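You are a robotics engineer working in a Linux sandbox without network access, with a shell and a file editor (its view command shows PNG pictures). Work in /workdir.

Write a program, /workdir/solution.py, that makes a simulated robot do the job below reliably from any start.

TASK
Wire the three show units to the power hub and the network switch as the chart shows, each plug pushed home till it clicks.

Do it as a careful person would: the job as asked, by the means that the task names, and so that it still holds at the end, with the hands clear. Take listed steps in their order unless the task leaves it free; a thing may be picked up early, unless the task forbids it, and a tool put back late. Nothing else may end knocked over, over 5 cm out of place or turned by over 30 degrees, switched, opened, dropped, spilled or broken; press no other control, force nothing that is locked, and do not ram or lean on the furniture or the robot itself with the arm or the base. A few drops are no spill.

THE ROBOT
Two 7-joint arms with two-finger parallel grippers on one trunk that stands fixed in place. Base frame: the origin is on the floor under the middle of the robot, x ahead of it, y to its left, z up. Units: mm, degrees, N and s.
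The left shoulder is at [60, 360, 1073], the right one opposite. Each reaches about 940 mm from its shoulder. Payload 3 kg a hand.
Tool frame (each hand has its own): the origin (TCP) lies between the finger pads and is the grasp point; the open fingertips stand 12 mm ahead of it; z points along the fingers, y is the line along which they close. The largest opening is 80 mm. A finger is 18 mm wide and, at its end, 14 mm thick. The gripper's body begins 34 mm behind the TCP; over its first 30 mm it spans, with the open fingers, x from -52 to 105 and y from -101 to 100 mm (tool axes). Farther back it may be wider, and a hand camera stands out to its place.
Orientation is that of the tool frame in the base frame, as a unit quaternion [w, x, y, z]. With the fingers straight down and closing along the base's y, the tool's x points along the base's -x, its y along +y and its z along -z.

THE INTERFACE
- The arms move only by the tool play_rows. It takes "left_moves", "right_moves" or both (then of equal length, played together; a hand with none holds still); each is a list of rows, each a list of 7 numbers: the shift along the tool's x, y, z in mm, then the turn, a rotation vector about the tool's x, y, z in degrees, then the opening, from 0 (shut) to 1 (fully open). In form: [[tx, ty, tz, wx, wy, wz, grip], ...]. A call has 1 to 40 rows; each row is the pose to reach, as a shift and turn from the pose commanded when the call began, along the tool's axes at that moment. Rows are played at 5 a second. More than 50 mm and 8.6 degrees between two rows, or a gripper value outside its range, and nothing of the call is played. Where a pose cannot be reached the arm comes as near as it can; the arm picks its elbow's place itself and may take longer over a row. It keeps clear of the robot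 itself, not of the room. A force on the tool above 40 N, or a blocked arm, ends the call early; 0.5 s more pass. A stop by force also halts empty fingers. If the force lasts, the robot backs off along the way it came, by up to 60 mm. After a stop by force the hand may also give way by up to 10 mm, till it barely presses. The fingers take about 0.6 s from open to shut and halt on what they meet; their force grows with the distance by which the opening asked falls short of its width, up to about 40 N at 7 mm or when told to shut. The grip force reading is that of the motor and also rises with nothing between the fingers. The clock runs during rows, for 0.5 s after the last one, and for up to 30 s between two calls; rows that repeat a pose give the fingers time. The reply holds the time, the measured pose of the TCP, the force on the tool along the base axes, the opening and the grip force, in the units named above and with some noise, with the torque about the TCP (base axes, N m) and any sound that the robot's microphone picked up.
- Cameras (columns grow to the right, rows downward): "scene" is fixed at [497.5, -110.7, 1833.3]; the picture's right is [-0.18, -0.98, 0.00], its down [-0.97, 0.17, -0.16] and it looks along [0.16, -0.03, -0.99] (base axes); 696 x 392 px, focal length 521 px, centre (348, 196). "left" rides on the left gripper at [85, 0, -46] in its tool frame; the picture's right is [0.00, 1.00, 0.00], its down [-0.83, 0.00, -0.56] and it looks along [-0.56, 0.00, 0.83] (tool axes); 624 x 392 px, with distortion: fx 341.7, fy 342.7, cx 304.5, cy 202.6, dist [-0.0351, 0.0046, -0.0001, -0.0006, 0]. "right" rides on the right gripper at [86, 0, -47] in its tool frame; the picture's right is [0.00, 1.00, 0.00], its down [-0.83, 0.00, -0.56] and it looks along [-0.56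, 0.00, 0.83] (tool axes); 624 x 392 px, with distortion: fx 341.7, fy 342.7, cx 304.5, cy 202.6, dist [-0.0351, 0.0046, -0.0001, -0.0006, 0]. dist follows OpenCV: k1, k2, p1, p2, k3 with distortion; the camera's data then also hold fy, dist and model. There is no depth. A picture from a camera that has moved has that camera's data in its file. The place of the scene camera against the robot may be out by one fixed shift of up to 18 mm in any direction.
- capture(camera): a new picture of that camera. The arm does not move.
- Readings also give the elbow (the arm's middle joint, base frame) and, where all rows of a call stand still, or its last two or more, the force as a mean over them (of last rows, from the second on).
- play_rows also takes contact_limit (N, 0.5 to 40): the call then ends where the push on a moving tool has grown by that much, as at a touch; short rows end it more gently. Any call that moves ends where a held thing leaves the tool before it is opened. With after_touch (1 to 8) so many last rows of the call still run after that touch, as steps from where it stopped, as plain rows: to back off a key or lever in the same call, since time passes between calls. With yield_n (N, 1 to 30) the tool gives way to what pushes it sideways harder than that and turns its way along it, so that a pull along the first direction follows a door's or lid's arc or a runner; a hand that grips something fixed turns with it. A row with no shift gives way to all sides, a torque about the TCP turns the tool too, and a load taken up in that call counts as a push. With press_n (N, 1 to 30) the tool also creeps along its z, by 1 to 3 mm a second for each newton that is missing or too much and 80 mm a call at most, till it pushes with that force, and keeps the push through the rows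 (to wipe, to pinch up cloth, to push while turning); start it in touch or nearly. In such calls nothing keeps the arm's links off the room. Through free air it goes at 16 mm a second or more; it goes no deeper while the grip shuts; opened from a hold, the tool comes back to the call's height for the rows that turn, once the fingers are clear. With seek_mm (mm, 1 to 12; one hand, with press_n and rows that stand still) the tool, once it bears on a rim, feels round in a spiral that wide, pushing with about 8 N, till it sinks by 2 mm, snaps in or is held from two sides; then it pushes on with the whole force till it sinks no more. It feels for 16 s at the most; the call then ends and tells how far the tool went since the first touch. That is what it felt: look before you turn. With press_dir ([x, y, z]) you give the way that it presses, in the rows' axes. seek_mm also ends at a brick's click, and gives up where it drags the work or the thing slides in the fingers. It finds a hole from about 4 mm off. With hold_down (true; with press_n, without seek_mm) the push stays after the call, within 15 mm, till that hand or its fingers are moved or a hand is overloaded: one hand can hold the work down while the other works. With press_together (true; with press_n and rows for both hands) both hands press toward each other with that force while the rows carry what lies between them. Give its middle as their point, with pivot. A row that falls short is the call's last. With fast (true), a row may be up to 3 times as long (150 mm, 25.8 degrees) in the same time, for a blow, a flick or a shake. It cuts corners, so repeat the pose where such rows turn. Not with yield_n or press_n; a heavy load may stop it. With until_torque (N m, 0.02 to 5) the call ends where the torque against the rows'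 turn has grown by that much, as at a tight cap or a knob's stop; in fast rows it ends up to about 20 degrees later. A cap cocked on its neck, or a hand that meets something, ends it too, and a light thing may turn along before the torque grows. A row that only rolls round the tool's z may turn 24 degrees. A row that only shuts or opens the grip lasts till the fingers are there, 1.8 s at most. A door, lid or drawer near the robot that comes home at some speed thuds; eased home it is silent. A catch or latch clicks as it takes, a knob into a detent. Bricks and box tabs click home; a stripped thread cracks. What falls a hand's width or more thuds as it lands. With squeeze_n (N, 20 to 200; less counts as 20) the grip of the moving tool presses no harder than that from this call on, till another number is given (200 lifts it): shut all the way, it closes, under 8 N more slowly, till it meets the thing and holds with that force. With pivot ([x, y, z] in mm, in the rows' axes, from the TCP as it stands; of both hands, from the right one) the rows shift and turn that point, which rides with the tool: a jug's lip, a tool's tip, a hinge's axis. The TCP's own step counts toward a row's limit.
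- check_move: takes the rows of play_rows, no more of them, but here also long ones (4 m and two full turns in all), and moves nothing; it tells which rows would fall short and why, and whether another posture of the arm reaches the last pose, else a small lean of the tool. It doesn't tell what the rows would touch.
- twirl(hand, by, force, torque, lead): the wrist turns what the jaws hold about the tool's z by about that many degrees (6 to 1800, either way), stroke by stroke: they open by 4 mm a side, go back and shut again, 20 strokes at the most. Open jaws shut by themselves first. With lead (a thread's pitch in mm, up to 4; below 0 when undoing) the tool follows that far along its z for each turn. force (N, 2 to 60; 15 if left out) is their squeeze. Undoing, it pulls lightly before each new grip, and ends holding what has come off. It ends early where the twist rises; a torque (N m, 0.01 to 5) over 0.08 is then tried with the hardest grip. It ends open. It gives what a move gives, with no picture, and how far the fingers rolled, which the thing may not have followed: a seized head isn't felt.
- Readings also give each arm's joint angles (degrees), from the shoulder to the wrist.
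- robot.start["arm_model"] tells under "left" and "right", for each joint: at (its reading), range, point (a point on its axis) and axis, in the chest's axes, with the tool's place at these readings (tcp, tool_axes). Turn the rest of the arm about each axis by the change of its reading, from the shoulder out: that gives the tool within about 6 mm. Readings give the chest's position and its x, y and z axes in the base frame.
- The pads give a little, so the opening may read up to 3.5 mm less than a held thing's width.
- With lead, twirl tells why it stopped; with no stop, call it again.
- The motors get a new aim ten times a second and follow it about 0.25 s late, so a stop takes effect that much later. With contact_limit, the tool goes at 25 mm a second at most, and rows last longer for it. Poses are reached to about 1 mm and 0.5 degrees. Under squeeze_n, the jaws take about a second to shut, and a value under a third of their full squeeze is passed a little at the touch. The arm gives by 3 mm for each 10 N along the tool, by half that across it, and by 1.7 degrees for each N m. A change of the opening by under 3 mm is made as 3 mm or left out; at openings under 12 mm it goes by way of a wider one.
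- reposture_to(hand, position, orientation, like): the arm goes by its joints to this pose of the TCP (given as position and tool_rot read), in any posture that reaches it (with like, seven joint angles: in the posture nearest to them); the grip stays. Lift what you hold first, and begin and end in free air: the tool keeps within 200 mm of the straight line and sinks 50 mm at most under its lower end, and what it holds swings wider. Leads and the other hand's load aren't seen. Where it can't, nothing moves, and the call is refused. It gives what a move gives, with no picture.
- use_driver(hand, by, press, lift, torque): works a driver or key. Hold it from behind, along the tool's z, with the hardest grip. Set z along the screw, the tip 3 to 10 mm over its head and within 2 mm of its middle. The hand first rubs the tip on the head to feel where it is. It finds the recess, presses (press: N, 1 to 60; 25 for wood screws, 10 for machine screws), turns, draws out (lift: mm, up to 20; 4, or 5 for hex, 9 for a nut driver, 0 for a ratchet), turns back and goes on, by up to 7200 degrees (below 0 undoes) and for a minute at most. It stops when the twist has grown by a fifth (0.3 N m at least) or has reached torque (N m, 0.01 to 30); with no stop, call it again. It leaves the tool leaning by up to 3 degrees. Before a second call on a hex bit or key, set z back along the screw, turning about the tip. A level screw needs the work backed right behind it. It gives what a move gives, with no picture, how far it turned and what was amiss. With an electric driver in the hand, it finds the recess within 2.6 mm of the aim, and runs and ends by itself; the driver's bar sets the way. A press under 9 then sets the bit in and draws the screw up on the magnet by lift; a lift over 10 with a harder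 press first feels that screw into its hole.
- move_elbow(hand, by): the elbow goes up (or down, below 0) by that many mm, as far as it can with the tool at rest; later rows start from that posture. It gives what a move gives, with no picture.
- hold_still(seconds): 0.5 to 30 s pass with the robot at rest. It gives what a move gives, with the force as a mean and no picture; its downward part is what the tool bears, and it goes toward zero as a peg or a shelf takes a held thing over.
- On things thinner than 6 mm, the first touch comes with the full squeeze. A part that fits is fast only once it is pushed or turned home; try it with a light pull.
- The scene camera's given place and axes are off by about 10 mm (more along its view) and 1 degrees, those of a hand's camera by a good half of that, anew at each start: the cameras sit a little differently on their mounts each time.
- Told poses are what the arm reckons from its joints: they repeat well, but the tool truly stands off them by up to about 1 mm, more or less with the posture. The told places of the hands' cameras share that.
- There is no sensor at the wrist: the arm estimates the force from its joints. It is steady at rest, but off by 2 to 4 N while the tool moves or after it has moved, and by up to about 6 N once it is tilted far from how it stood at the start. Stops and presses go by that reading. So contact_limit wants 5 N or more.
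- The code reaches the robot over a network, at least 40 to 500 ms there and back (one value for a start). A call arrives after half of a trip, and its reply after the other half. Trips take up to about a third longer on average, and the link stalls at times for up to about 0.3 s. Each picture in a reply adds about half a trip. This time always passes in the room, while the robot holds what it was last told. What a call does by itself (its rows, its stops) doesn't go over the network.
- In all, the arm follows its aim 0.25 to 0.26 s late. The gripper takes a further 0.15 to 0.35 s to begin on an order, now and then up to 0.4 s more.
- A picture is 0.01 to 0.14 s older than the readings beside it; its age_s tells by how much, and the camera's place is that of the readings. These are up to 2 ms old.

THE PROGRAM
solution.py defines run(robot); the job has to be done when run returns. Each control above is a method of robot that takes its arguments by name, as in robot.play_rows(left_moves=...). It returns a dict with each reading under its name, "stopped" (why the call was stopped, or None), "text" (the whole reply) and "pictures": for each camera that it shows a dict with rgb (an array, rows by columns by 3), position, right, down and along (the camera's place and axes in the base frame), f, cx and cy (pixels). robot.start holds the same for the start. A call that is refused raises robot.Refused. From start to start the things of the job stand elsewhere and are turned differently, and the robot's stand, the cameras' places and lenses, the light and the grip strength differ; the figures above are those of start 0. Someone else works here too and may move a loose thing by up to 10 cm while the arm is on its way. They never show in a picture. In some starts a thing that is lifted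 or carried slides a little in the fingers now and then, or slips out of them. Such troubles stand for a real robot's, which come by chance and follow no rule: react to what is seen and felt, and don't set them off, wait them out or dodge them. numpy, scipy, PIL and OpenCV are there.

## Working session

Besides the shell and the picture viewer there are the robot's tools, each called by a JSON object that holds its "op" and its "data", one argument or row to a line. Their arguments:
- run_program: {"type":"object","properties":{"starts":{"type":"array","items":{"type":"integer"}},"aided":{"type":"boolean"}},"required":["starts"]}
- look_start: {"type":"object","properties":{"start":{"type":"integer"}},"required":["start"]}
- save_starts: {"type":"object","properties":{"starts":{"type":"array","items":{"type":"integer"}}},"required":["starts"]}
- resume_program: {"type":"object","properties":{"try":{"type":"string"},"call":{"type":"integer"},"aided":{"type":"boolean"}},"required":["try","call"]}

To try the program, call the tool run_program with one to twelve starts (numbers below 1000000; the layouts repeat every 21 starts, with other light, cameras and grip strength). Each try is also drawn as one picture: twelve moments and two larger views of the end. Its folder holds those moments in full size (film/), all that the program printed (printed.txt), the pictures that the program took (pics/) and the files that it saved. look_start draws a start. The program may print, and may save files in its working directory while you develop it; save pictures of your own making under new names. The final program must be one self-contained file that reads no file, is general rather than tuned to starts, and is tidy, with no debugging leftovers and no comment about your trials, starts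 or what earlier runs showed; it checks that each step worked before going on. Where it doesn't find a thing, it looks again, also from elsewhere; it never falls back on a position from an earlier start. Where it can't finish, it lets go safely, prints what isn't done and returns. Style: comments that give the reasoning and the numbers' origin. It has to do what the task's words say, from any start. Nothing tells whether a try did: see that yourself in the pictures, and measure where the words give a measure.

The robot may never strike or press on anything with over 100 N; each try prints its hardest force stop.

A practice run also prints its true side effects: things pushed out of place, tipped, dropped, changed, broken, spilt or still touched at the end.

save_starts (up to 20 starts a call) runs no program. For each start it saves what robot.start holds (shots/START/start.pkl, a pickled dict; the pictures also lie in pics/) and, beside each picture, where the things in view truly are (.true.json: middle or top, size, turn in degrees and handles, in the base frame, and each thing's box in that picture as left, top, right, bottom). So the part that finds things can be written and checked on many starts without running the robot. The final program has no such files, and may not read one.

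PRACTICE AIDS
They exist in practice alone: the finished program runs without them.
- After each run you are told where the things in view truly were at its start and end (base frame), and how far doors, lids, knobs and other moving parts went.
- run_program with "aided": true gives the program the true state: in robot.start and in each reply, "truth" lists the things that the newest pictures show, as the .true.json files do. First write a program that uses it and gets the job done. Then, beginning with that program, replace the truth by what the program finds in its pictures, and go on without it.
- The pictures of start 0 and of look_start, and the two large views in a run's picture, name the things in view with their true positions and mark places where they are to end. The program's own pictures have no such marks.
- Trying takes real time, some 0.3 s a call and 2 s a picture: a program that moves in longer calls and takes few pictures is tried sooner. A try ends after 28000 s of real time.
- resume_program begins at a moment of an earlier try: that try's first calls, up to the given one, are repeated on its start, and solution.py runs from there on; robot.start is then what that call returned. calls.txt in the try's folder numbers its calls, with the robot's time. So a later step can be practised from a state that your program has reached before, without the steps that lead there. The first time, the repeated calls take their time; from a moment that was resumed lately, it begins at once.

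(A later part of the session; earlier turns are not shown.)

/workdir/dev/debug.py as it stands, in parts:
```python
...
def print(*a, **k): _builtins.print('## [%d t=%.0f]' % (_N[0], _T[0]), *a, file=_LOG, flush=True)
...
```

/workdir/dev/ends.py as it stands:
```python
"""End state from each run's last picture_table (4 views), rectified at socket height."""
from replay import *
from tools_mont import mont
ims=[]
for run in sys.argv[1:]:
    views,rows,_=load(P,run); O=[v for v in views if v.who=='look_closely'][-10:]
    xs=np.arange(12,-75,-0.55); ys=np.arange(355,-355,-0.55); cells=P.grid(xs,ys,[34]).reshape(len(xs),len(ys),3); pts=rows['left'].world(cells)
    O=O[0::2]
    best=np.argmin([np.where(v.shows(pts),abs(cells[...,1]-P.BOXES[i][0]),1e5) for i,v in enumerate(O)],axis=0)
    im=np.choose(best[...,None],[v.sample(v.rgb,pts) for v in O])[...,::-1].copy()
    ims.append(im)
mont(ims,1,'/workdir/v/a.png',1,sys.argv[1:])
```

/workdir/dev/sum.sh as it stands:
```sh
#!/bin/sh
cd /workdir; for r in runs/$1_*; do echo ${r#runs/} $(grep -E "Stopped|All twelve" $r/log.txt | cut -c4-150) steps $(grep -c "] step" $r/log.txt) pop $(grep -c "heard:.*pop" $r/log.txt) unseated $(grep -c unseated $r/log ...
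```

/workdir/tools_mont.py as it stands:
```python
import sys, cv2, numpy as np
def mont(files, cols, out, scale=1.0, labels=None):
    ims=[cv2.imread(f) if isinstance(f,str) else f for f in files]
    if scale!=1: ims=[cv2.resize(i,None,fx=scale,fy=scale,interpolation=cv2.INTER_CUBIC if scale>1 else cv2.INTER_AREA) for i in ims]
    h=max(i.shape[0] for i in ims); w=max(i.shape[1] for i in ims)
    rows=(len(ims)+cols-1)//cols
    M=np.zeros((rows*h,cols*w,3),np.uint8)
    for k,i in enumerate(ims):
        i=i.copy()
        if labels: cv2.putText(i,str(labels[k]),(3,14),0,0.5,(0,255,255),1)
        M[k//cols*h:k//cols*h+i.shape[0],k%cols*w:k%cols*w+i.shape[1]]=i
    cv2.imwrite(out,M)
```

```bash
cd /workdir && cat src/p4_plan.py; cat build.sh; cat dev/debug.py
```

```text
# ----------------------------------------------------------------------------- planning a grasp
FINGERTIP = 12.0                # ahead of the TCP
CARRY_HEIGHT = 85.0             # of the TCP: hand, camera and plug then pass over the boxes
NOTHING = np.zeros((0, 3))
CORD = 4.4                      # thickness of a cord (3.8 for power, 4.7 for network)


def hand_outline(gap):
    """Points of a hand that can meet the table or a box, in tool axes: the tapering fingers, the
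    rail they run on, the body above it, a block at its front and the camera at its back."""
    fingers = [grid([-9, 9], [-out, -gap / 2, gap / 2, out], [z])
               for z, out in zip(np.linspace(FINGERTIP, -34, 6), np.linspace(14, 26, 6) + gap / 2)]
    return np.concatenate(fingers + [grid([-24, 24], np.linspace(-101, 101, 81), [-34.5]),
                                     grid([-33, 33], np.linspace(-101, 101, 21), [-42]),
                                     grid([-52], [-25, 0, 25], [-45]), grid([70, 88, 105], [-17, 17], [-34])])


def free_run(row, position, axes, outline, boxes=solids(1.5)):
    """How far a hand can go on along its fingers: till it meets the table or a screw tab, and till it
    meets a box. Below 0, it is too deep already."""
    points, way = row.local(position + outline @ axes.T), axes[:, 2] @ row.axes + 1e-9
    crossings = (boxes[:, :, None] - points) / way
    enter, leave = crossings.min(1).max(-1), crossings.max(1).min(-1)
    runs = np.where(enter < leave, enter, np.inf).min(1)
    return min(runs[len(BOXES):].min(), np.min(points[:, 2] / -way[2])), runs[:len(BOXES)].min()


def run_onto(tops, position, axes, opening):
    """How far the fingertips can go on till they stand on one of these points."""
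    x, y, z = ((tops - position) @ axes).T
    return z[(abs(x) < 10.5) & (abs(y) < opening / 2 + 15.5)].min(initial=99) - FINGERTIP


def strain(hand, position, axes, spare=2.0):
    """A cost for poses near the arm's full stretch or its last joint's stop; infinite beyond them.
    A swing of the elbow takes that joint's place for some 35 degrees."""
    azimuth = bearing(position - [60, 360 * SIDE[hand], 0])
    outward = SIDE[hand] * (Arms.split(hand, axes)[0] - azimuth)
    reach, excess = Arms.reach_left(hand, position, axes) - spare, max(outward - 115, -200 - outward, 0)
    return np.inf if reach < 0 or excess > 35 else max(20 - reach, 0) / 8 + excess / 8


@dataclass
class Hold:
    """How a plug sits in a hand: its middle and its axes, in tool axes."""
    centre: np.ndarray
    axes: np.ndarray

    def tool_for(self, centre, axes):
        tool = axes @ self.axes.T
        return centre - tool @ self.centre, tool


def hold_of(plug, position, axes):
    """The hold after a tool at this pose has shut. The pads centre the plug and turn its nearest
    faces flat to them; its place and slope along the pads stay as they were."""
    ahead = axes.T @ plug.axes[:, 0]
    upright = FINGERS_DOWN @ rot('y', np.degrees(np.arctan2(ahead[2], -ahead[0])))
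    return Hold(axes.T @ (plug.centre - position) * [1, 0, 1], upright @ rot('x', 90 * plug.quarters))


def at_socket(row, socket, hold, tip_before, above=0.0, lean=np.eye(3)):
    """The tool's pose when the held plug's tip is tip_before mm before its socket."""
    axes, tip = row.axes @ lean, row.sockets[socket] - tip_before * row.axes[:, 0] + above * UP
    return hold.tool_for(tip - Plug(SOCKETS[socket][1], None, 0).tip * axes[:, 0], axes)


@dataclass
class Grasp:
    hand: str
    plug: Plug                  # as it will lie to the hand; taken by its cord, it comes out straight
    position: np.ndarray
    axes: np.ndarray
    width: float                # of what is gripped
    opening: float
    depth: float                # by which the fingertips pass its axis
    direct: bool                # good enough to push the plug home with
    cost: float

    def back(self, distance):
        return self.position - distance * self.axes[:, 2], self.axes


def plan_grasps(row, hand, plug, socket, along, cords=NOTHING, plugs=NOTHING):
    """Ways for a hand to take a plug, along mm ahead of its middle. The hand may lean about the plug
    to clear the boxes, and its fingers may stand on other cords, but not on other plugs; both cost
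    depth. A round plug holds while the pads reach to its axis, a square one with less."""
    if along < -25:
        width, height, firm, least, rolls = CORD, CORD, np.inf, 1.0, (0, 4, 8)
    elif plug.lead in POWER:
        width, height, firm, least, rolls = 10.2, 10.2, 0.6, 0.3, (0, 4, 8, 11)
    else:
        width, height = (11.5, 14.0) if plug.quarters % 2 else (14.0, 11.5)
        firm, least, rolls = -1.0, -3.0, (0, 4, 8, 11, 14, 16)
    outline, point, grasps = hand_outline(width), plug.centre + along * plug.axes[:, 0], []
    pressed = cords * [1, 1, 0] + (row.table + CORD) * UP
    for pitch, side in product((10, 16, 22, 4, 0, -8, -16), (1, -1)):
        for roll in side * np.array(rolls)[side < 0:]:
            slant = abs(roll - plug.roll + 90 * plug.quarters) if width > 11 else 0.0
            axes = attitude(plug.heading, plug.tilt, roll) @ rot('y', -pitch) @ FINGERS_DOWN
            level = point - FINGERTIP * axes[:, 2]                  # the fingertips at the plug's axis
            opening = max(width * np.cos(np.radians(slant)) + height * np.sin(np.radians(slant)) + 6.5, 13.0)
            depth, box_run = free_run(row, level, axes, outline)
            unhindered = min(depth, 5.0)
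            depth = min(unhindered, run_onto(np.concatenate([pressed, plugs]), level, axes, opening))
            # Other cords between the jaws would be caught too, unless they pass under a plug's body.
            x, y, _ = abs((cords - level) @ axes).T
            raised = cords[:, 2] - max(row.table + 6.5, point[2])
            caught = np.sum((x < 11) & (y < opening / 2) & ((raised > 0) | (width == CORD))) > 3
            bent = np.sort(np.append(raised[(x < 11) & (y < opening / 2 + 15)], [0] * 4))[-4]
            if depth < least or box_run < depth + 1 or slant > 29 or caught:
                continue
            position = level + depth * axes[:, 2]
            cost = (strain(hand, position, axes) + 0.5 * max(3.5 - depth, 0) + 0.15 * max(slant - 14, 0) + 0.15 * bent
                    + 0.04 * abs(pitch - 10) + 0.04 * abs(roll) + 0.04 * abs(along + 3))
            home = np.inf
            if depth >= firm and -8 < along < -2 and pitch > 0 and not plug.quarters:
                home = strain(hand, *at_socket(row, socket, hold_of(plug, position, axes), -10), spare=14)
            if cost < np.inf:
                grasps.append(Grasp(hand, plug, position, axes, width, opening, depth, home < np.inf, cost + min(home, 10)))
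            if depth == unhindered and slant <= 14:                 # leaning further gains nothing
                break
    return grasps


def plan_rakes(row, hand, plug, pieces, plugs):
    """Ways to set the shut fingers down between a lead and the boxes, near its plug, to draw it away
    from them. The hand faces the boxes, and its lean lets the fingertips get close to them. Where
    there is no room behind the lead, they bear on its top, which moves it less far. There is no raking
    in the front half of the table, whence it would sweep other leads over the edge."""
    half = 5.1 if plug.lead in POWER else 7.0
    points = [(4, plug.centre - 4 * plug.axes[:, 0], half)] + [(distance, piece.centre, CORD / 2) for distance, piece in pieces]
    outline, rakes = hand_outline(0), []
    for (distance, point, half), pitch, short in product(points, (15, 19), (0, 3, 6, 9, 12)):
        axes = tool_axes(row.heading, pitch)
        slant = abs(row.axes[:, 1] @ plug.axes[:, 1] / (row.axes[:, 1] @ plug.axes[:, 0] + 1e-9))
        edge = point + (half + 2 + min(14 * slant, 14) - short) * row.axes[:, 0]
        edge[2] = row.table + 1 if short < 3 else point[2] + half - 1
        position = edge - axes @ [9, 0, FINGERTIP]
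        table_run, box_run = free_run(row, position, axes, outline)
        cost = strain(hand, position, axes) + distance / 25 + short + (pitch - 15) / 8
        if min(box_run, table_run + 2, run_onto(plugs, position, axes, 8), row.local(position)[0] + 135) > 0 and cost < np.inf:
            rakes.append(Grasp(hand, plug, position, axes, 0.0, 0.0, -short, False, cost))
    return rakes


def nearer_hand(place):
    return 'left' if place[1] > 0 else 'right'


def lead_sockets(lead):
    """A lead's two sockets, the left one first."""
    return [name for name, (_, colour) in SOCKETS.items() if colour == lead]


def lead_length(lead):
    """From plug to plug; as measured, 145 mm more than lies between its sockets and 355 at least."""
    left, right = (SOCKETS[name][0] for name in lead_sockets(lead))
    return max(left - right + 145.0, 355.0)


def final_loop(lead):
    """Where a lead will lie when both its plugs are in, in the row's axes: it leaves them 30 mm before
    the boxes and bows out like half an ellipse, which is about 2.15 times its half axes' diagonal long."""
    left, right = (SOCKETS[name][0] for name in lead_sockets(lead))
    half_span, angles = (left - right) / 2, np.linspace(0, np.pi, 80)
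    depth = np.sqrt(((lead_length(lead) - 55) / 2.15) ** 2 - half_span ** 2)
    return np.stack([-30 - depth * np.sin(angles) ** 0.8, (left + right) / 2 + half_span * np.cos(angles)], -1)


def would_cross(lead, start, end):
    """Whether a finished lead would lie on the straight line between two places, in the row's axes."""
    return cKDTree(final_loop(lead)).query(np.linspace(start[:2], end[:2], 120))[0].min() < 8


def would_hook(lead, place, far, socket):
    """Whether a finished lead would lie on the cord from place to far, and that plug then be carried
    over it to its socket. The two leads would be hooked round each other, which pulls them taut
    unless they have to cross anyway."""
    left, right = (SOCKETS[name][0] for name in lead_sockets(lead))
    must_cross = sum(right < SOCKETS[name][0] < left for name in lead_sockets(SOCKETS[socket][1])) == 1
    return not must_cross and would_cross(lead, place, far) and would_cross(lead, place, [-30, SOCKETS[socket][0]])
#!/bin/sh
cd /workdir && cat src/p*.py dev/debug.py $1 > solution.py && python3 -m py_compile solution.py

# ======== development harness (not part of the final program)
import pickle as _pickle, sys as _sys, time as _time, builtins as _builtins
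_LOG = open('log.txt', 'w'); _VIEWS = []; _N = [0]; _T = [0.0]; _T0 = _time.time()
def print(*a, **k): _builtins.print('## [%d t=%.0f]' % (_N[0], _T[0]), *a, file=_LOG, flush=True)
class _Spy:
    def __init__(s, r): s._r = r; s.start = r.start; s.Refused = r.Refused
    def __getattr__(s, name):
        def call(**k):
            _N[0] += 1
            fr = _sys._getframe(1); names = []
            while fr is not None and len(names) < 10: names.append(fr.f_code.co_name); fr = fr.f_back
            who = [f for f in names if f not in ('call', 'go', 'play', 'grip', 'look', 'travel', 'send', 'can_reach', '_spy_look', 'wrapped', '<dictcomp>', '<listcomp>', '<genexpr>')][:1]
            r = getattr(s._r, name)(**k); _T[0] = r.get('t', _T[0]); s.truth = r.get('truth')
            if name == 'capture':
                _builtins.print(_N[0], 'pic', k['camera'], who[0], file=_LOG, flush=True)
            else:
                hs = [h for h in HANDS if h + '_moves' in k] or [k.get('hand', 'left')]; h = hs[0]
                ex = [l[:150] if 'as much as was asked' not in l else 'touch' for l in r['text'].split('\n') if not l.startswith(('left_', 'right_', 'chest', 't:')) and 'joints allow' not in l]
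                o = {a: b for a, b in k.items() if 'moves' not in a and a not in ('press_dir', 'pivot')}
                if name == 'check_move': _builtins.print(_N[0], 'check', h, ex, file=_LOG, flush=True)
                else: _builtins.print(_N[0], who[0] if who else '', '+'.join(hs), o or '', 't', r['t'], r[h + '_position'], 'F', r[h + '_wrist_force'], 'gap', r[h + '_finger_gap'], ex or '', *['J' + g[0] + ','.join('%.0f' % r[g + '_joint angles'][i] for i in (0, 1, 2, 4, 6)) for g in hs or [h]], file=_LOG, flush=True)
            return r
        return call
_look = Arms.look
def _spy_look(self, hand):
    v = _look(self, hand); v.n = _N[0]
    _VIEWS.append(dict(n=_N[0], hand=hand, shot={k: x for k, x in v.shot.items() if k != 'rgb'}, fix=self.camera_fix[hand].copy(), tool=v.tool, gap=v.gap,
                       who=_sys._getframe(1).f_code.co_name, truth=self.robot.truth, tag=getattr(self, 'tag', None)))
    return v
Arms.look = _spy_look
_ROWS = {}; _calibrate = calibrate
def calibrate(arms, hand, middle):
    r = _calibrate(arms, hand, middle); _ROWS[hand] = (r.origin + [0, 0, SOCKET_HEIGHT], r.heading); print('row', hand, r.origin.round(1), round(r.heading, 2), arms.camera_fix[hand].round(2)); return r
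np.set_printoptions(precision=1, suppress=True)
def _f(x): return '[' + ' '.join('%.1f' % v for v in x) + ']'
Plug.__repr__ = lambda p: '%s%s h%.0f t%.1f r%.0f m%.2f' % (p.lead, _f(p.centre), p.heading, p.tilt, p.roll, p.match)
def _lean(axes):
    h = Arms.split('left', axes)[0]; z = attitude(h).T @ axes[:, 2]; return 'h%.0f p%.0f r%.0f' % (wrap(h), np.degrees(np.arctan2(z[0], -z[2])), np.degrees(np.arcsin(z[1])))
Grasp.__repr__ = lambda g: '%s %s %s w%.1f q%.1f %s c%.1f' % (g.hand, _f(g.position), _lean(g.axes), g.width, g.depth, 'DIRECT' if g.direct else 'move' if g.width else 'rake', g.cost)
Step.__repr__ = lambda s: '%s %r -> %s%s c%.1f' % (s.hand, s.plug, s.socket, ' DRAG' * s.drag + ' ASIDE' * s.aside, s.cost)
def _logged(owner, name, label):
    fn = getattr(owner, name) if owner else globals()[name]
    def wrapped(*a, **k):
        r = fn(*a, **k); print(label, r); return r
    if owner: setattr(owner, name, wrapped)
    else: globals()[name] = wrapped
_logged(Job, 'choose', 'step'); _logged(None, 'measure_plug', 'measured'); _logged(Job, 'find_grasp', 'grasp')
_inspect = Job.inspect; _JOB = []
def _spy_inspect(self):
    before = set(self.seated); proud = _inspect(self); _JOB[:] = [self]
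    print('inspected', {k: round(float(x), 1) for k, x in proud.items()})
    for name in before - set(proud): print('unseated', name)
    return proud
Job.inspect = _spy_inspect
_run = run
def run(robot):
    spy = _Spy(robot)
    try:
        _run(spy)
        if _JOB: _JOB[0].picture_table(LOOKOUTS[0])
    finally:
        _pickle.dump(dict(views=_VIEWS, rows=_ROWS, extra=globals().get('_EXTRA')), open('log.pkl', 'wb'))
        print('END real %.0f cpu %.0f' % (_time.time() - _T0, _time.process_time()))
```

```bash
cd /workdir && sed -n 250,276p src/p5_job.py; ./build.sh; python3 -c "
for s in range(252,300): print(s, s%21, end=' | ')"
```

```text
    def choose(self):
        """The next step, or None. Plugs that the chosen lead would hinder are moved aside first, once each."""
        steps = [self.next_for(lead) for lead, plugs in self.loose.items() if plugs]
        best = min(steps, key=lambda step: self.lateness(step, steps), default=None)
        for _, end in self.in_the_way(best.plug.lead) if best and not self.hangs(best.plug.lead) else []:
            step = self.step_for(*end)
            if step.cost < 13 and step.socket not in self.set_aside and step.plug.match > SURE:
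                self.set_aside.add(step.socket)
                step.aside = True
                return step
        return best

    def find_grasp(self, step, sights):
        """How to get at a measured plug: by its body, else by its cord, else with a rake of the shut
        fingers. Each miss at the same place puts the next of these ways first."""
        hand, row, plug, socket = step.hand, self.rows[step.hand], step.plug, step.socket
        others = [other for ends in self.loose.values() for other in ends
                  if other.lead != plug.lead or np.linalg.norm(other.centre - plug.centre) > 60]
        # A push on the first 40 mm of its cord would lever a seated plug out.
        others = [(other, -18) for other in others] + [(self.seated_plug(hand, name), -60) for name in self.seated]
        tops = np.concatenate([NOTHING] + [other.centre + grid(np.arange(end, 22, 3), [-4, 0, 4], [5]) @ other.axes.T
                                           for other, end in others])
        further = []

        def cord_sights():
            if not further:
252 0 | 253 1 | 254 2 | 255 3 | 256 4 | 257 5 | 258 6 | 259 7 | 260 8 | 261 9 | 262 10 | 263 11 | 264 12 | 265 13 | 266 14 | 267 15 | 268 16 | 269 17 | 270 18 | 271 19 | 272 20 | 273 0 | 274 1 | 275 2 | 276 3 | 277 4 | 278 5 | 279 6 | 280 7 | 281 8 | 282 9 | 283 10 | 284 11 | 285 12 | 286 13 | 287 14 | 288 15 | 289 16 | 290 17 | 291 18 | 292 19 | 293 20 | 294 0 | 295 1 | 296 2 | 297 3 | 298 4 | 299 5 | 
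```

{"op": "run_program", "data": {
  "starts": [252,254,255,256,258,259,261,262,270,272,276,280]
}}

```text
start 252: the program ran to its end; ended at 1166 s after 557 calls; force stops 0; side effects: none; picture: runs/049_start252/film.png
truly, at the start (base frame, mm): red power lead middle [715.0, 140.0, 744.0]; red power plug middle [664.0, 310.0, 745.0], turned 12.0 degrees; red power plug middle [756.0, -32.0, 745.0], turned -173.0 degrees; blue network lead middle [642.0, -355.0, 744.0]; blue network plug middle [688.0, -528.0, 746.0], turned -168.0 degrees; blue network plug middle [582.0, -186.0, 747.0], turned 23.0 degrees; white power lead middle [713.0, 102.0, 744.0]; white power plug middle [652.0, -73.0, 746.0], turned 162.0 degrees; white power plug middle [764.0, 281.0, 745.0], turned -10.0 degrees; yellow network lead middle [731.0, -223.0, 744.0]; yellow network plug middle [662.0, 24.0, 746.0], turned 17.0 degrees; yellow network plug middle [767.0, -475.0, 746.0], turned -178.0 degrees; black power lead middle [626.0, -93.0, 742.0]; black power plug middle [634.0, 201.0, 745.0], turned -2.0 degrees; black power plug middle [609.0, -386.0, 745.0], turned 179.0 degrees; green network lead middle [736.0, -307.0, 743.0]
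truly, at the end (base frame, mm): red power lead middle [696.0, 129.0, 758.0]; red power plug middle [788.0, 64.0, 774.0], turned -90.0 degrees; blue network lead middle [701.0, -344.0, 763.0]; blue network plug middle [790.0, -430.0, 775.0], turned -90.0 degrees; blue network plug middle [790.0, -264.0, 775.0], turned -90.0 degrees; white power lead middle [757.0, 56.0, 763.0]; white power plug middle [788.0, -76.0, 774.0], turned -91.0 degrees; white power plug middle [788.0, 150.0, 774.0], turned 87.0 degrees; yellow network lead middle [695.0, -166.0, 755.0]; yellow network plug middle [790.0, 16.0, 775.0], turned -90.0 degrees; yellow network plug middle [790.0, -350.0, 775.0], turned -90.0 degrees; black power lead middle [688.0, 8.0, 756.0]; black power plug middle [788.0, 230.0, 774.0], turned -90.0 degrees; black power plug middle [788.0, -216.0, 774.0], turned -90.0 degrees; green network lead middle [704.0, -256.0, 757.0]; green network plug middle [790.0, -124.0, 775.0], turned -90.0 degrees

start 254: the program ran to its end; ended at 918 s after 454 calls; force stops 0; side effects: none; picture: runs/049_start254/film.png
truly, at the start (base frame, mm): red power lead middle [745.0, 241.0, 743.0]; red power plug middle [731.0, 418.0, 745.0], turned 5.0 degrees; red power plug middle [759.0, 64.0, 745.0], turned -175.0 degrees; blue network lead middle [719.0, -237.0, 745.0]; blue network plug middle [694.0, -414.0, 746.0], turned -180.0 degrees; blue network plug middle [784.0, -72.0, 747.0], turned -28.0 degrees; white power lead middle [683.0, 218.0, 743.0]; white power plug middle [672.0, 33.0, 745.0], turned 178.0 degrees; white power plug middle [687.0, 404.0, 745.0], turned 0.0 degrees; yellow network lead middle [630.0, -37.0, 744.0];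 yellow network plug middle [665.0, 218.0, 746.0], turned -6.0 degrees; yellow network plug middle [587.0, -291.0, 747.0], turned 172.0 degrees; black power lead middle [594.0, -64.0, 742.0]; black power plug middle [553.0, 229.0, 745.0], turned 8.0 degrees; black power plug middle [638.0, -355.0, 745.0], turned -177.0 degrees; green network lead middle [743.0, -172.0, 743.0]
truly, at the end (base frame, mm): red power lead middle [704.0, 203.0, 760.0]; red power plug middle [788.0, 290.0, 774.0], turned -90.0 degrees; red power plug middle [788.0, 164.0, 774.0], turned -89.0 degrees; blue network lead middle [702.0, -243.0, 758.0]; blue network plug middle [789.0, -330.0, 775.0], turned -91.0 degrees; blue network plug middle [789.0, -164.0, 775.0], turned -90.0 degrees; white power lead middle [710.0, 145.0, 757.0]; white power plug middle [788.0, 24.0, 774.0], turned -90.0 degrees; white power plug middle [788.0, 250.0, 774.0], turned -90.0 degrees; yellow network lead middle [694.0, -68.0, 757.0]; yellow network plug middle [790.0, 116.0, 775.0], turned -90.0 degrees; yellow network plug middle [789.0, -250.0, 775.0], turned -91.0 degrees; black power lead middle [690.0, 108.0, 753.0]; black power plug middle [788.0, 330.0, 774.0], turned -90.0 degrees; black power plug middle [788.0, -116.0, 774.0], turned -91.0 degrees; green network lead middle [704.0, -155.0, 759.0]

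start 255: the program ran to its end; ended at 1002 s after 497 calls; force stops 0; side effects: none; picture: runs/049_start255/film.png
truly, at the start (base frame, mm): red power lead middle [755.0, 310.0, 743.0]; red power plug middle [751.0, 488.0, 745.0], turned 1.0 degrees; red power plug middle [759.0, 133.0, 745.0], turned -179.0 degrees; blue network lead middle [625.0, -146.0, 744.0]; blue network plug middle [655.0, -323.0, 746.0], turned -174.0 degrees; blue network plug middle [588.0, 29.0, 746.0], turned 11.0 degrees; white power lead middle [689.0, 274.0, 743.0]; white power plug middle [673.0, 89.0, 745.0], turned 175.0 degrees; white power plug middle [705.0, 459.0, 745.0], turned -5.0 degrees; yellow network lead middle [659.0, 57.0, 743.0]; yellow network plug middle [648.0, 314.0, 746.0], turned 3.0 degrees; yellow network plug middle [671.0, -200.0, 746.0], turned -177.0 degrees; black power lead middle [616.0, 87.0, 742.0]; black power plug middle [617.0, 382.0, 745.0], turned -1.0 degrees; black power plug middle [608.0, -208.0, 745.0], turned 178.0 degrees; green network lead middle [732.0, -141.0, 743.0]
truly, at the end (base frame, mm): red power lead middle [697.0, 282.0, 757.0]; red power plug middle [788.0, 340.0, 774.0], turned -90.0 degrees; red power plug middle [788.0, 214.0, 774.0], turned -90.0 degrees; blue network lead middle [701.0, -194.0, 762.0]; blue network plug middle [790.0, -280.0, 775.0], turned -90.0 degrees; blue network plug middle [790.0, -114.0, 775.0], turned -90.0 degrees; white power lead middle [708.0, 190.0, 760.0]; white power plug middle [788.0, 74.0, 774.0], turned -90.0 degrees; white power plug middle [788.0, 300.0, 774.0], turned -90.0 degrees; yellow network lead middle [695.0, -17.0, 756.0]; yellow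 network plug middle [789.0, 166.0, 775.0], turned -90.0 degrees; yellow network plug middle [790.0, -200.0, 775.0], turned -90.0 degrees; black power lead middle [688.0, 159.0, 756.0]; black power plug middle [788.0, 380.0, 774.0], turned -90.0 degrees; black power plug middle [788.0, -66.0, 774.0], turned -90.0 degrees; green network lead middle [704.0, -106.0, 757.0]

start 256: the program ran to its end; ended at 1076 s after 628 calls; force stops 2, the hardest at 40 N; side effects: none; picture: runs/049_start256/film.png
truly, at the start (base frame, mm): red power lead middle [693.0, 144.0, 744.0]; red power plug middle [627.0, 310.0, 746.0], turned 22.0 degrees; red power plug middle [753.0, -23.0, 745.0], turned -159.0 degrees; blue network lead middle [682.0, -369.0, 743.0]; blue network plug middle [666.0, -548.0, 746.0], turned 176.0 degrees; blue network plug middle [697.0, -191.0, 746.0], turned -5.0 degrees; white power lead middle [624.0, 142.0, 744.0]; white power plug middle [576.0, -37.0, 746.0], turned 166.0 degrees; white power plug middle [668.0, 323.0, 745.0], turned -10.0 degrees; yellow network lead middle [616.0, -75.0, 743.0]; yellow network plug middle [576.0, 180.0, 746.0], turned 8.0 degrees; yellow network plug middle [654.0, -329.0, 746.0], turned -171.0 degrees; black power lead middle [654.0, -149.0, 744.0]; black power plug middle [593.0, 140.0, 745.0], turned 22.0 degrees; black power plug middle [686.0, -443.0, 746.0], turned -176.0 degrees; green network lead middle [758.0, -332.0, 743.0]
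truly, at the end (base frame, mm): red power lead middle [697.0, 132.0, 757.0]; red power plug middle [788.0, 190.0, 774.0], turned -90.0 degrees; red power plug middle [788.0, 64.0, 774.0], turned -90.0 degrees; blue network lead middle [701.0, -343.0, 761.0]; blue network plug middle [789.0, -430.0, 775.0], turned -90.0 degrees; blue network plug middle [790.0, -264.0, 775.0], turned -90.0 degrees; white power lead middle [707.0, 36.0, 760.0]; white power plug middle [788.0, -76.0, 774.0], turned -90.0 degrees; yellow network lead middle [695.0, -167.0, 756.0]; yellow network plug middle [789.0, 16.0, 775.0], turned -89.0 degrees; yellow network plug middle [789.0, -350.0, 775.0], turned -91.0 degrees; black power lead middle [694.0, 6.0, 758.0]; black power plug middle [788.0, 230.0, 774.0], turned -90.0 degrees; black power plug middle [788.0, -216.0, 774.0], turned -90.0 degrees; green network lead middle [704.0, -256.0, 757.0]; green network plug middle [789.0, -124.0, 775.0], turned -90.0 degrees

start 258: the program ran to its end; ended at 1002 s after 497 calls; force stops 0; side effects: none; picture: runs/049_start258/film.png
truly, at the start (base frame, mm): red power lead middle [741.0, 295.0, 743.0]; red power plug middle [726.0, 472.0, 745.0], turned 5.0 degrees; red power plug middle [756.0, 118.0, 745.0], turned -175.0 degrees; blue network lead middle [616.0, -182.0, 744.0]; blue network plug middle [663.0, -355.0, 746.0], turned -166.0 degrees; blue network plug middle [579.0, -7.0, 747.0], turned 7.0 degrees; white power lead middle [662.0, 252.0, 743.0]; white power plug middle [655.0, 67.0, 745.0], turned 173.0 degrees; white power plug middle [646.0, 437.0, 745.0], turned 8.0 degrees; yellow network lead middle [734.0, -4.0, 745.0]; yellow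 network plug middle [696.0, 251.0, 747.0], turned 98.0 degrees; yellow network plug middle [775.0, -259.0, 747.0], turned 118.0 degrees; black power lead middle [599.0, 51.0, 742.0]; black power plug middle [591.0, 346.0, 745.0], turned 4.0 degrees; black power plug middle [571.0, -240.0, 745.0], turned 171.0 degrees; green network lead middle [760.0, -203.0, 744.0]
truly, at the end (base frame, mm): red power lead middle [697.0, 282.0, 757.0]; red power plug middle [788.0, 340.0, 774.0], turned -90.0 degrees; red power plug middle [788.0, 214.0, 774.0], turned -89.0 degrees; blue network lead middle [701.0, -193.0, 762.0]; blue network plug middle [790.0, -280.0, 775.0], turned -90.0 degrees; blue network plug middle [790.0, -114.0, 775.0], turned -90.0 degrees; white power lead middle [707.0, 189.0, 762.0]; white power plug middle [788.0, 74.0, 774.0], turned -90.0 degrees; white power plug middle [788.0, 300.0, 774.0], turned -90.0 degrees; yellow network lead middle [698.0, -18.0, 756.0]; yellow network plug middle [789.0, 166.0, 775.0], turned -90.0 degrees; yellow network plug middle [790.0, -200.0, 775.0], turned -90.0 degrees; black power lead middle [688.0, 157.0, 755.0]; black power plug middle [788.0, 380.0, 774.0], turned -90.0 degrees; black power plug middle [788.0, -66.0, 774.0], turned -90.0 degrees; green network lead middle [705.0, -106.0, 756.0]

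start 259: the program ran to its end; ended at 904 s after 469 calls; force stops 0; side effects: none; picture: runs/049_start259/film.png
truly, at the start (base frame, mm): red power lead middle [758.0, 311.0, 743.0]; red power plug middle [760.0, 489.0, 745.0], turned 0.0 degrees; red power plug middle [757.0, 133.0, 745.0], turned 180.0 degrees; blue network lead middle [681.0, -180.0, 743.0]; blue network plug middle [682.0, -359.0, 746.0], turned -180.0 degrees; blue network plug middle [681.0, 0.0, 746.0], turned 0.0 degrees; white power lead middle [676.0, 281.0, 743.0]; white power plug middle [690.0, 96.0, 745.0], turned -176.0 degrees; white power plug middle [662.0, 466.0, 745.0], turned 4.0 degrees; yellow network lead middle [658.0, -3.0, 743.0]; yellow network plug middle [653.0, 254.0, 746.0], turned 5.0 degrees; yellow network plug middle [647.0, -260.0, 746.0], turned 177.0 degrees; black power lead middle [625.0, 153.0, 742.0]; black power plug middle [623.0, 449.0, 745.0], turned 1.0 degrees; black power plug middle [628.0, -143.0, 745.0], turned -179.0 degrees; green network lead middle [790.0, -253.0, 745.0]
truly, at the end (base frame, mm): red power lead middle [697.0, 282.0, 756.0]; red power plug middle [788.0, 214.0, 774.0], turned -90.0 degrees; blue network lead middle [702.0, -194.0, 759.0]; blue network plug middle [790.0, -280.0, 775.0], turned -90.0 degrees; blue network plug middle [790.0, -114.0, 775.0], turned -90.0 degrees; white power lead middle [707.0, 189.0, 759.0]; white power plug middle [788.0, 300.0, 774.0], turned -90.0 degrees; yellow network lead middle [695.0, -17.0, 756.0]; yellow network plug middle [789.0, 166.0, 775.0], turned -90.0 degrees; yellow network plug middle [790.0, -200.0, 775.0], turned -90.0 degrees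; black power lead middle [689.0, 159.0, 755.0]; black power plug middle [788.0, 380.0, 774.0], turned -90.0 degrees; black power plug middle [788.0, -66.0, 774.0], turned -90.0 degrees; green network lead middle [704.0, -106.0, 757.0]; green network plug middle [790.0, 26.0, 775.0], turned -90.0 degrees; green network plug middle [790.0, -240.0, 775.0], turned -90.0 degrees

start 261: the program ran to its end; ended at 1137 s after 568 calls; force stops 0; side effects: none; picture: runs/049_start261/film.png
truly, at the start (base frame, mm): red power lead middle [763.0, 249.0, 743.0]; red power plug middle [767.0, 427.0, 745.0], turned -1.0 degrees; red power plug middle [758.0, 71.0, 745.0], turned 179.0 degrees; blue network lead middle [739.0, -229.0, 770.0]; blue network plug middle [661.0, -385.0, 747.0], turned 159.0 degrees; blue network plug middle [837.0, -88.0, 810.0], turned -39.0 degrees; white power lead middle [642.0, 177.0, 743.0]; white power plug middle [648.0, -7.0, 745.0], turned -167.0 degrees; white power plug middle [667.0, 361.0, 745.0], turned -11.0 degrees; yellow network lead middle [704.0, 43.0, 743.0]; yellow network plug middle [746.0, 297.0, 746.0], turned -9.0 degrees; yellow network plug middle [662.0, -211.0, 746.0], turned 170.0 degrees; black power lead middle [634.0, -107.0, 743.0]; black power plug middle [607.0, 184.0, 745.0], turned 23.0 degrees; black power plug middle [631.0, -402.0, 745.0], turned -177.0 degrees; green network lead middle [620.0, -125.0, 745.0]
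truly, at the end (base frame, mm): red power lead middle [697.0, 232.0, 756.0]; red power plug middle [788.0, 290.0, 774.0], turned -90.0 degrees; red power plug middle [788.0, 164.0, 774.0], turned -90.0 degrees; blue network lead middle [702.0, -243.0, 757.0]; blue network plug middle [789.0, -330.0, 775.0], turned -90.0 degrees; blue network plug middle [789.0, -164.0, 775.0], turned -90.0 degrees; white power lead middle [708.0, 139.0, 757.0]; white power plug middle [788.0, 24.0, 774.0], turned -90.0 degrees; white power plug middle [788.0, 250.0, 774.0], turned -90.0 degrees; yellow network lead middle [695.0, -66.0, 755.0]; yellow network plug middle [790.0, 116.0, 775.0], turned -90.0 degrees; yellow network plug middle [789.0, -250.0, 775.0], turned -90.0 degrees; black power lead middle [709.0, 99.0, 761.0]; black power plug middle [788.0, 330.0, 774.0], turned 90.0 degrees; black power plug middle [788.0, -116.0, 774.0], turned 91.0 degrees; green network lead middle [702.0, -156.0, 760.0]

start 262: the program ran to its end; ended at 1187 s after 520 calls; force stops 1, the hardest at 40 N; side effects: none; picture: runs/049_start262/film.png
truly, at the start (base frame, mm): red power lead middle [748.0, 203.0, 743.0]; red power plug middle [740.0, 380.0, 745.0], turned 2.0 degrees; red power plug middle [755.0, 25.0, 745.0], turned -178.0 degrees; blue network lead middle [600.0, -157.0, 743.0]; blue network plug middle [621.0, -335.0, 746.0], turned -173.0 degrees; blue network plug middle [580.0, 21.0, 750.0], turned 7.0 degrees; white power lead middle [706.0, 198.0, 743.0]; white power plug middle [712.0, 12.0, 745.0], turned -178.0 degrees; white power plug middle [700.0, 384.0, 745.0], turned 2.0 degrees; yellow network lead middle [661.0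, -9.0, 743.0]; yellow network plug middle [664.0, 249.0, 746.0], turned -1.0 degrees; yellow network plug middle [658.0, -266.0, 746.0], turned 179.0 degrees; black power lead middle [568.0, -47.0, 742.0]; black power plug middle [616.0, 245.0, 745.0], turned -6.0 degrees; black power plug middle [553.0, -339.0, 745.0], turned -172.0 degrees; green network lead middle [725.0, -265.0, 743.0]
truly, at the end (base frame, mm): red power lead middle [704.0, 151.0, 759.0]; red power plug middle [788.0, 240.0, 774.0], turned -90.0 degrees; red power plug middle [788.0, 114.0, 774.0], turned -89.0 degrees; blue network lead middle [701.0, -293.0, 763.0]; blue network plug middle [790.0, -380.0, 775.0], turned -90.0 degrees; blue network plug middle [789.0, -214.0, 775.0], turned -90.0 degrees; white power lead middle [711.0, 95.0, 756.0]; white power plug middle [788.0, -26.0, 774.0], turned -91.0 degrees; white power plug middle [788.0, 200.0, 774.0], turned -90.0 degrees; yellow network lead middle [695.0, -117.0, 756.0]; yellow network plug middle [789.0, 66.0, 775.0], turned -90.0 degrees; yellow network plug middle [790.0, -300.0, 775.0], turned -90.0 degrees; black power lead middle [688.0, 57.0, 753.0]; black power plug middle [788.0, 280.0, 774.0], turned -90.0 degrees; black power plug middle [788.0, -166.0, 774.0], turned -90.0 degrees; green network lead middle [704.0, -206.0, 757.0]

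start 270: the program ran to its end; ended at 885 s after 489 calls; force stops 2, the hardest at 40 N; side effects: none; picture: runs/049_start270/film.png
truly, at the start (base frame, mm): red power lead middle [758.0, 185.0, 743.0]; red power plug middle [758.0, 363.0, 745.0], turned 0.0 degrees; red power plug middle [758.0, 8.0, 745.0], turned -180.0 degrees; blue network lead middle [617.0, -268.0, 746.0]; blue network plug middle [579.0, -439.0, 747.0], turned 111.0 degrees; blue network plug middle [712.0, -120.0, 747.0], turned 46.0 degrees; white power lead middle [693.0, 144.0, 743.0]; white power plug middle [707.0, -41.0, 745.0], turned -176.0 degrees; white power plug middle [679.0, 330.0, 745.0], turned 4.0 degrees; yellow network lead middle [641.0, -159.0, 743.0]; yellow network plug middle [667.0, 96.0, 746.0], turned -5.0 degrees; yellow network plug middle [637.0, -416.0, 746.0], turned -176.0 degrees; black power lead middle [610.0, -15.0, 742.0]; black power plug middle [638.0, 279.0, 745.0], turned -6.0 degrees; black power plug middle [581.0, -309.0, 745.0], turned 173.0 degrees; green network lead middle [742.0, -338.0, 743.0]
truly, at the end (base frame, mm): red power lead middle [706.0, 100.0, 759.0]; red power plug middle [788.0, 190.0, 774.0], turned -90.0 degrees; red power plug middle [788.0, 64.0, 774.0], turned -89.0 degrees; blue network lead middle [701.0, -344.0, 762.0]; blue network plug middle [790.0, -430.0, 775.0], turned -90.0 degrees; blue network plug middle [790.0, -264.0, 775.0], turned -90.0 degrees; white power lead middle [709.0, 44.0, 757.0]; white power plug middle [788.0, -76.0, 774.0], turned -90.0 degrees; white power plug middle [788.0, 150.0, 774.0], turned -90.0 degrees; yellow network lead middle [695.0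, -167.0, 755.0]; yellow network plug middle [790.0, 16.0, 775.0], turned -90.0 degrees; yellow network plug middle [790.0, -350.0, 775.0], turned -90.0 degrees; black power lead middle [689.0, 6.0, 753.0]; black power plug middle [788.0, 230.0, 774.0], turned -90.0 degrees; black power plug middle [788.0, -216.0, 774.0], turned -90.0 degrees; green network lead middle [704.0, -256.0, 757.0]

start 272: the program ran to its end; ended at 899 s after 495 calls; force stops 1, the hardest at 40 N; side effects: none; picture: runs/049_start272/film.png
truly, at the start (base frame, mm): red power lead middle [753.0, 133.0, 743.0]; red power plug middle [765.0, 310.0, 745.0], turned -1.0 degrees; red power plug middle [735.0, -44.0, 745.0], turned 175.0 degrees; blue network lead middle [602.0, -211.0, 743.0]; blue network plug middle [623.0, -389.0, 746.0], turned -173.0 degrees; blue network plug middle [581.0, -32.0, 746.0], turned 7.0 degrees; white power lead middle [724.0, 186.0, 743.0]; white power plug middle [690.0, 3.0, 745.0], turned 168.0 degrees; white power plug middle [748.0, 370.0, 745.0], turned -6.0 degrees; yellow network lead middle [662.0, -198.0, 743.0]; yellow network plug middle [664.0, 59.0, 746.0], turned -1.0 degrees; yellow network plug middle [660.0, -456.0, 746.0], turned 179.0 degrees; black power lead middle [706.0, -17.0, 742.0]; black power plug middle [656.0, 274.0, 745.0], turned 10.0 degrees; black power plug middle [756.0, -309.0, 745.0], turned -170.0 degrees; green network lead middle [728.0, -336.0, 743.0]
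truly, at the end (base frame, mm): red power lead middle [704.0, 100.0, 760.0]; red power plug middle [788.0, 190.0, 774.0], turned -90.0 degrees; red power plug middle [788.0, 64.0, 774.0], turned -89.0 degrees; blue network lead middle [701.0, -344.0, 763.0]; blue network plug middle [790.0, -430.0, 775.0], turned -90.0 degrees; blue network plug middle [790.0, -264.0, 775.0], turned -90.0 degrees; white power lead middle [710.0, 45.0, 758.0]; white power plug middle [788.0, -76.0, 774.0], turned -90.0 degrees; white power plug middle [788.0, 150.0, 774.0], turned -89.0 degrees; yellow network lead middle [694.0, -167.0, 756.0]; yellow network plug middle [789.0, 16.0, 775.0], turned -90.0 degrees; yellow network plug middle [790.0, -350.0, 775.0], turned -90.0 degrees; black power lead middle [695.0, 5.0, 751.0]; black power plug middle [788.0, 230.0, 774.0], turned -90.0 degrees; black power plug middle [788.0, -216.0, 774.0], turned -90.0 degrees; green network lead middle [704.0, -256.0, 757.0]

start 276: the program ran to its end; ended at 1069 s after 447 calls; force stops 0; side effects: none; picture: runs/049_start276/film.png
truly, at the start (base frame, mm): red power lead middle [755.0, 310.0, 743.0]; red power plug middle [751.0, 488.0, 745.0], turned 1.0 degrees; red power plug middle [759.0, 133.0, 745.0], turned -179.0 degrees; blue network lead middle [625.0, -146.0, 744.0]; blue network plug middle [655.0, -323.0, 746.0], turned -174.0 degrees; blue network plug middle [588.0, 29.0, 746.0], turned 11.0 degrees; white power lead middle [689.0, 274.0, 743.0]; white power plug middle [673.0, 89.0, 745.0], turned 175.0 degrees; white power plug middle [705.0, 459.0, 745.0], turned -5.0 degrees; yellow network lead middle [659.0, 57.0, 743.0]; yellow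 network plug middle [648.0, 314.0, 746.0], turned 3.0 degrees; yellow network plug middle [671.0, -200.0, 746.0], turned -177.0 degrees; black power lead middle [616.0, 87.0, 742.0]; black power plug middle [617.0, 382.0, 745.0], turned -1.0 degrees; black power plug middle [608.0, -208.0, 745.0], turned 178.0 degrees; green network lead middle [732.0, -141.0, 743.0]
truly, at the end (base frame, mm): red power lead middle [697.0, 281.0, 756.0]; red power plug middle [788.0, 340.0, 774.0], turned -90.0 degrees; red power plug middle [788.0, 214.0, 774.0], turned -90.0 degrees; blue network lead middle [701.0, -194.0, 763.0]; blue network plug middle [790.0, -280.0, 775.0], turned -90.0 degrees; blue network plug middle [790.0, -114.0, 775.0], turned -90.0 degrees; white power lead middle [707.0, 189.0, 759.0]; white power plug middle [788.0, 74.0, 774.0], turned -90.0 degrees; white power plug middle [788.0, 300.0, 774.0], turned -89.0 degrees; yellow network lead middle [695.0, -16.0, 756.0]; yellow network plug middle [790.0, 166.0, 775.0], turned -90.0 degrees; yellow network plug middle [790.0, -200.0, 775.0], turned -90.0 degrees; black power lead middle [688.0, 157.0, 755.0]; black power plug middle [788.0, 380.0, 774.0], turned -90.0 degrees; black power plug middle [788.0, -66.0, 774.0], turned -90.0 degrees; green network lead middle [704.0, -106.0, 757.0]

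start 280: the program ran to its end; ended at 950 s after 468 calls; force stops 1, the hardest at 40 N; side effects: none; picture: runs/049_start280/film.png
truly, at the start (base frame, mm): red power lead middle [758.0, 311.0, 743.0]; red power plug middle [760.0, 489.0, 745.0], turned 0.0 degrees; red power plug middle [757.0, 133.0, 745.0], turned 180.0 degrees; blue network lead middle [681.0, -180.0, 743.0]; blue network plug middle [682.0, -359.0, 746.0], turned -180.0 degrees; blue network plug middle [681.0, 0.0, 746.0], turned 0.0 degrees; white power lead middle [676.0, 281.0, 743.0]; white power plug middle [690.0, 96.0, 745.0], turned -176.0 degrees; white power plug middle [662.0, 466.0, 745.0], turned 4.0 degrees; yellow network lead middle [658.0, -3.0, 743.0]; yellow network plug middle [653.0, 254.0, 746.0], turned 5.0 degrees; yellow network plug middle [647.0, -260.0, 746.0], turned 177.0 degrees; black power lead middle [625.0, 153.0, 742.0]; black power plug middle [623.0, 449.0, 745.0], turned 1.0 degrees; black power plug middle [628.0, -143.0, 745.0], turned -179.0 degrees; green network lead middle [790.0, -253.0, 745.0]
truly, at the end (base frame, mm): red power lead middle [697.0, 282.0, 756.0]; red power plug middle [788.0, 340.0, 774.0], turned -90.0 degrees; red power plug middle [788.0, 214.0, 774.0], turned -90.0 degrees; blue network lead middle [702.0, -194.0, 759.0]; blue network plug middle [790.0, -280.0, 775.0], turned -90.0 degrees; blue network plug middle [790.0, -114.0, 775.0], turned -90.0 degrees; white power lead middle [707.0, 190.0, 759.0]; white power plug middle [788.0, 74.0, 774.0], turned -90.0 degrees; white power plug middle [788.0, 300.0, 774.0], turned -90.0 degrees; yellow network lead middle [695.0, -16.0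, 757.0]; yellow network plug middle [789.0, 166.0, 775.0], turned -90.0 degrees; yellow network plug middle [790.0, -200.0, 775.0], turned -90.0 degrees; black power lead middle [688.0, 159.0, 755.0]; black power plug middle [788.0, 380.0, 774.0], turned -90.0 degrees; black power plug middle [788.0, -66.0, 774.0], turned -90.0 degrees; green network lead middle [704.0, -106.0, 757.0]
```

```bash
cd /workdir && cp -r src src_049 && dev/sum.sh 049; cd dev && timeout 400 python3 ends.py 049_start252 049_start261 2>&1 | tail -20
```

```text
049_start252 [550 t=1155] All twelve plugs clicked and were seen home. steps 18 pop 0 unseated 0 thud 0 lost 0
049_start254 [447 t=909] All twelve plugs clicked and were seen home. steps 14 pop 0 unseated 0 thud 0 lost 0
049_start255 [490 t=992] All twelve plugs clicked and were seen home. steps 16 pop 0 unseated 0 thud 0 lost 1
049_start256 [621 t=1066] All twelve plugs clicked and were seen home. steps 20 pop 0 unseated 0 thud 0 lost 1
049_start258 [490 t=992] All twelve plugs clicked and were seen home. steps 16 pop 0 unseated 0 thud 0 lost 0
049_start259 [462 t=895] All twelve plugs clicked and were seen home. steps 14 pop 0 unseated 0 thud 0 lost 0
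049_start261 [561 t=1128] All twelve plugs clicked and were seen home. steps 17 pop 0 unseated 0 thud 0 lost 0
049_start262 [513 t=1172] All twelve plugs clicked and were seen home. steps 17 pop 0 unseated 0 thud 0 lost 0
049_start270 [482 t=876] All twelve plugs clicked and were seen home. steps 16 pop 0 unseated 0 thud 0 lost 0
049_start272 [488 t=890] All twelve plugs clicked and were seen home. steps 16 pop 0 unseated 0 thud 0 lost 0
049_start276 [440 t=1054] All twelve plugs clicked and were seen home. steps 14 pop 0 unseated 0 thud 0 lost 0
049_start280 [461 t=940] All twelve plugs clicked and were seen home. steps 14 pop 0 unseated 0 thud 0 lost 0
```

View /workdir/dev/v/a.png

```text
The path /workdir/dev/v/a.png does not exist. Please provide a valid path.
```

```bash
cd /workdir && cat dev/ends.py; ls -la dev/v/a.png v/a.png
```

```text
"""End state from each run's last picture_table (4 views), rectified at socket height."""
from replay import *
from tools_mont import mont
ims=[]
for run in sys.argv[1:]:
    views,rows,_=load(P,run); O=[v for v in views if v.who=='look_closely'][-10:]
    xs=np.arange(12,-75,-0.55); ys=np.arange(355,-355,-0.55); cells=P.grid(xs,ys,[34]).reshape(len(xs),len(ys),3); pts=rows['left'].world(cells)
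    O=O[0::2]
    best=np.argmin([np.where(v.shows(pts),abs(cells[...,1]-P.BOXES[i][0]),1e5) for i,v in enumerate(O)],axis=0)
    im=np.choose(best[...,None],[v.sample(v.rgb,pts) for v in O])[...,::-1].copy()
    ims.append(im)
mont(ims,1,'/workdir/v/a.png',1,sys.argv[1:])
-rw-r--r-- 1 agent agent 553026 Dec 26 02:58 v/a.png
ls: cannot access 'dev/v/a.png': No such file or directory
```

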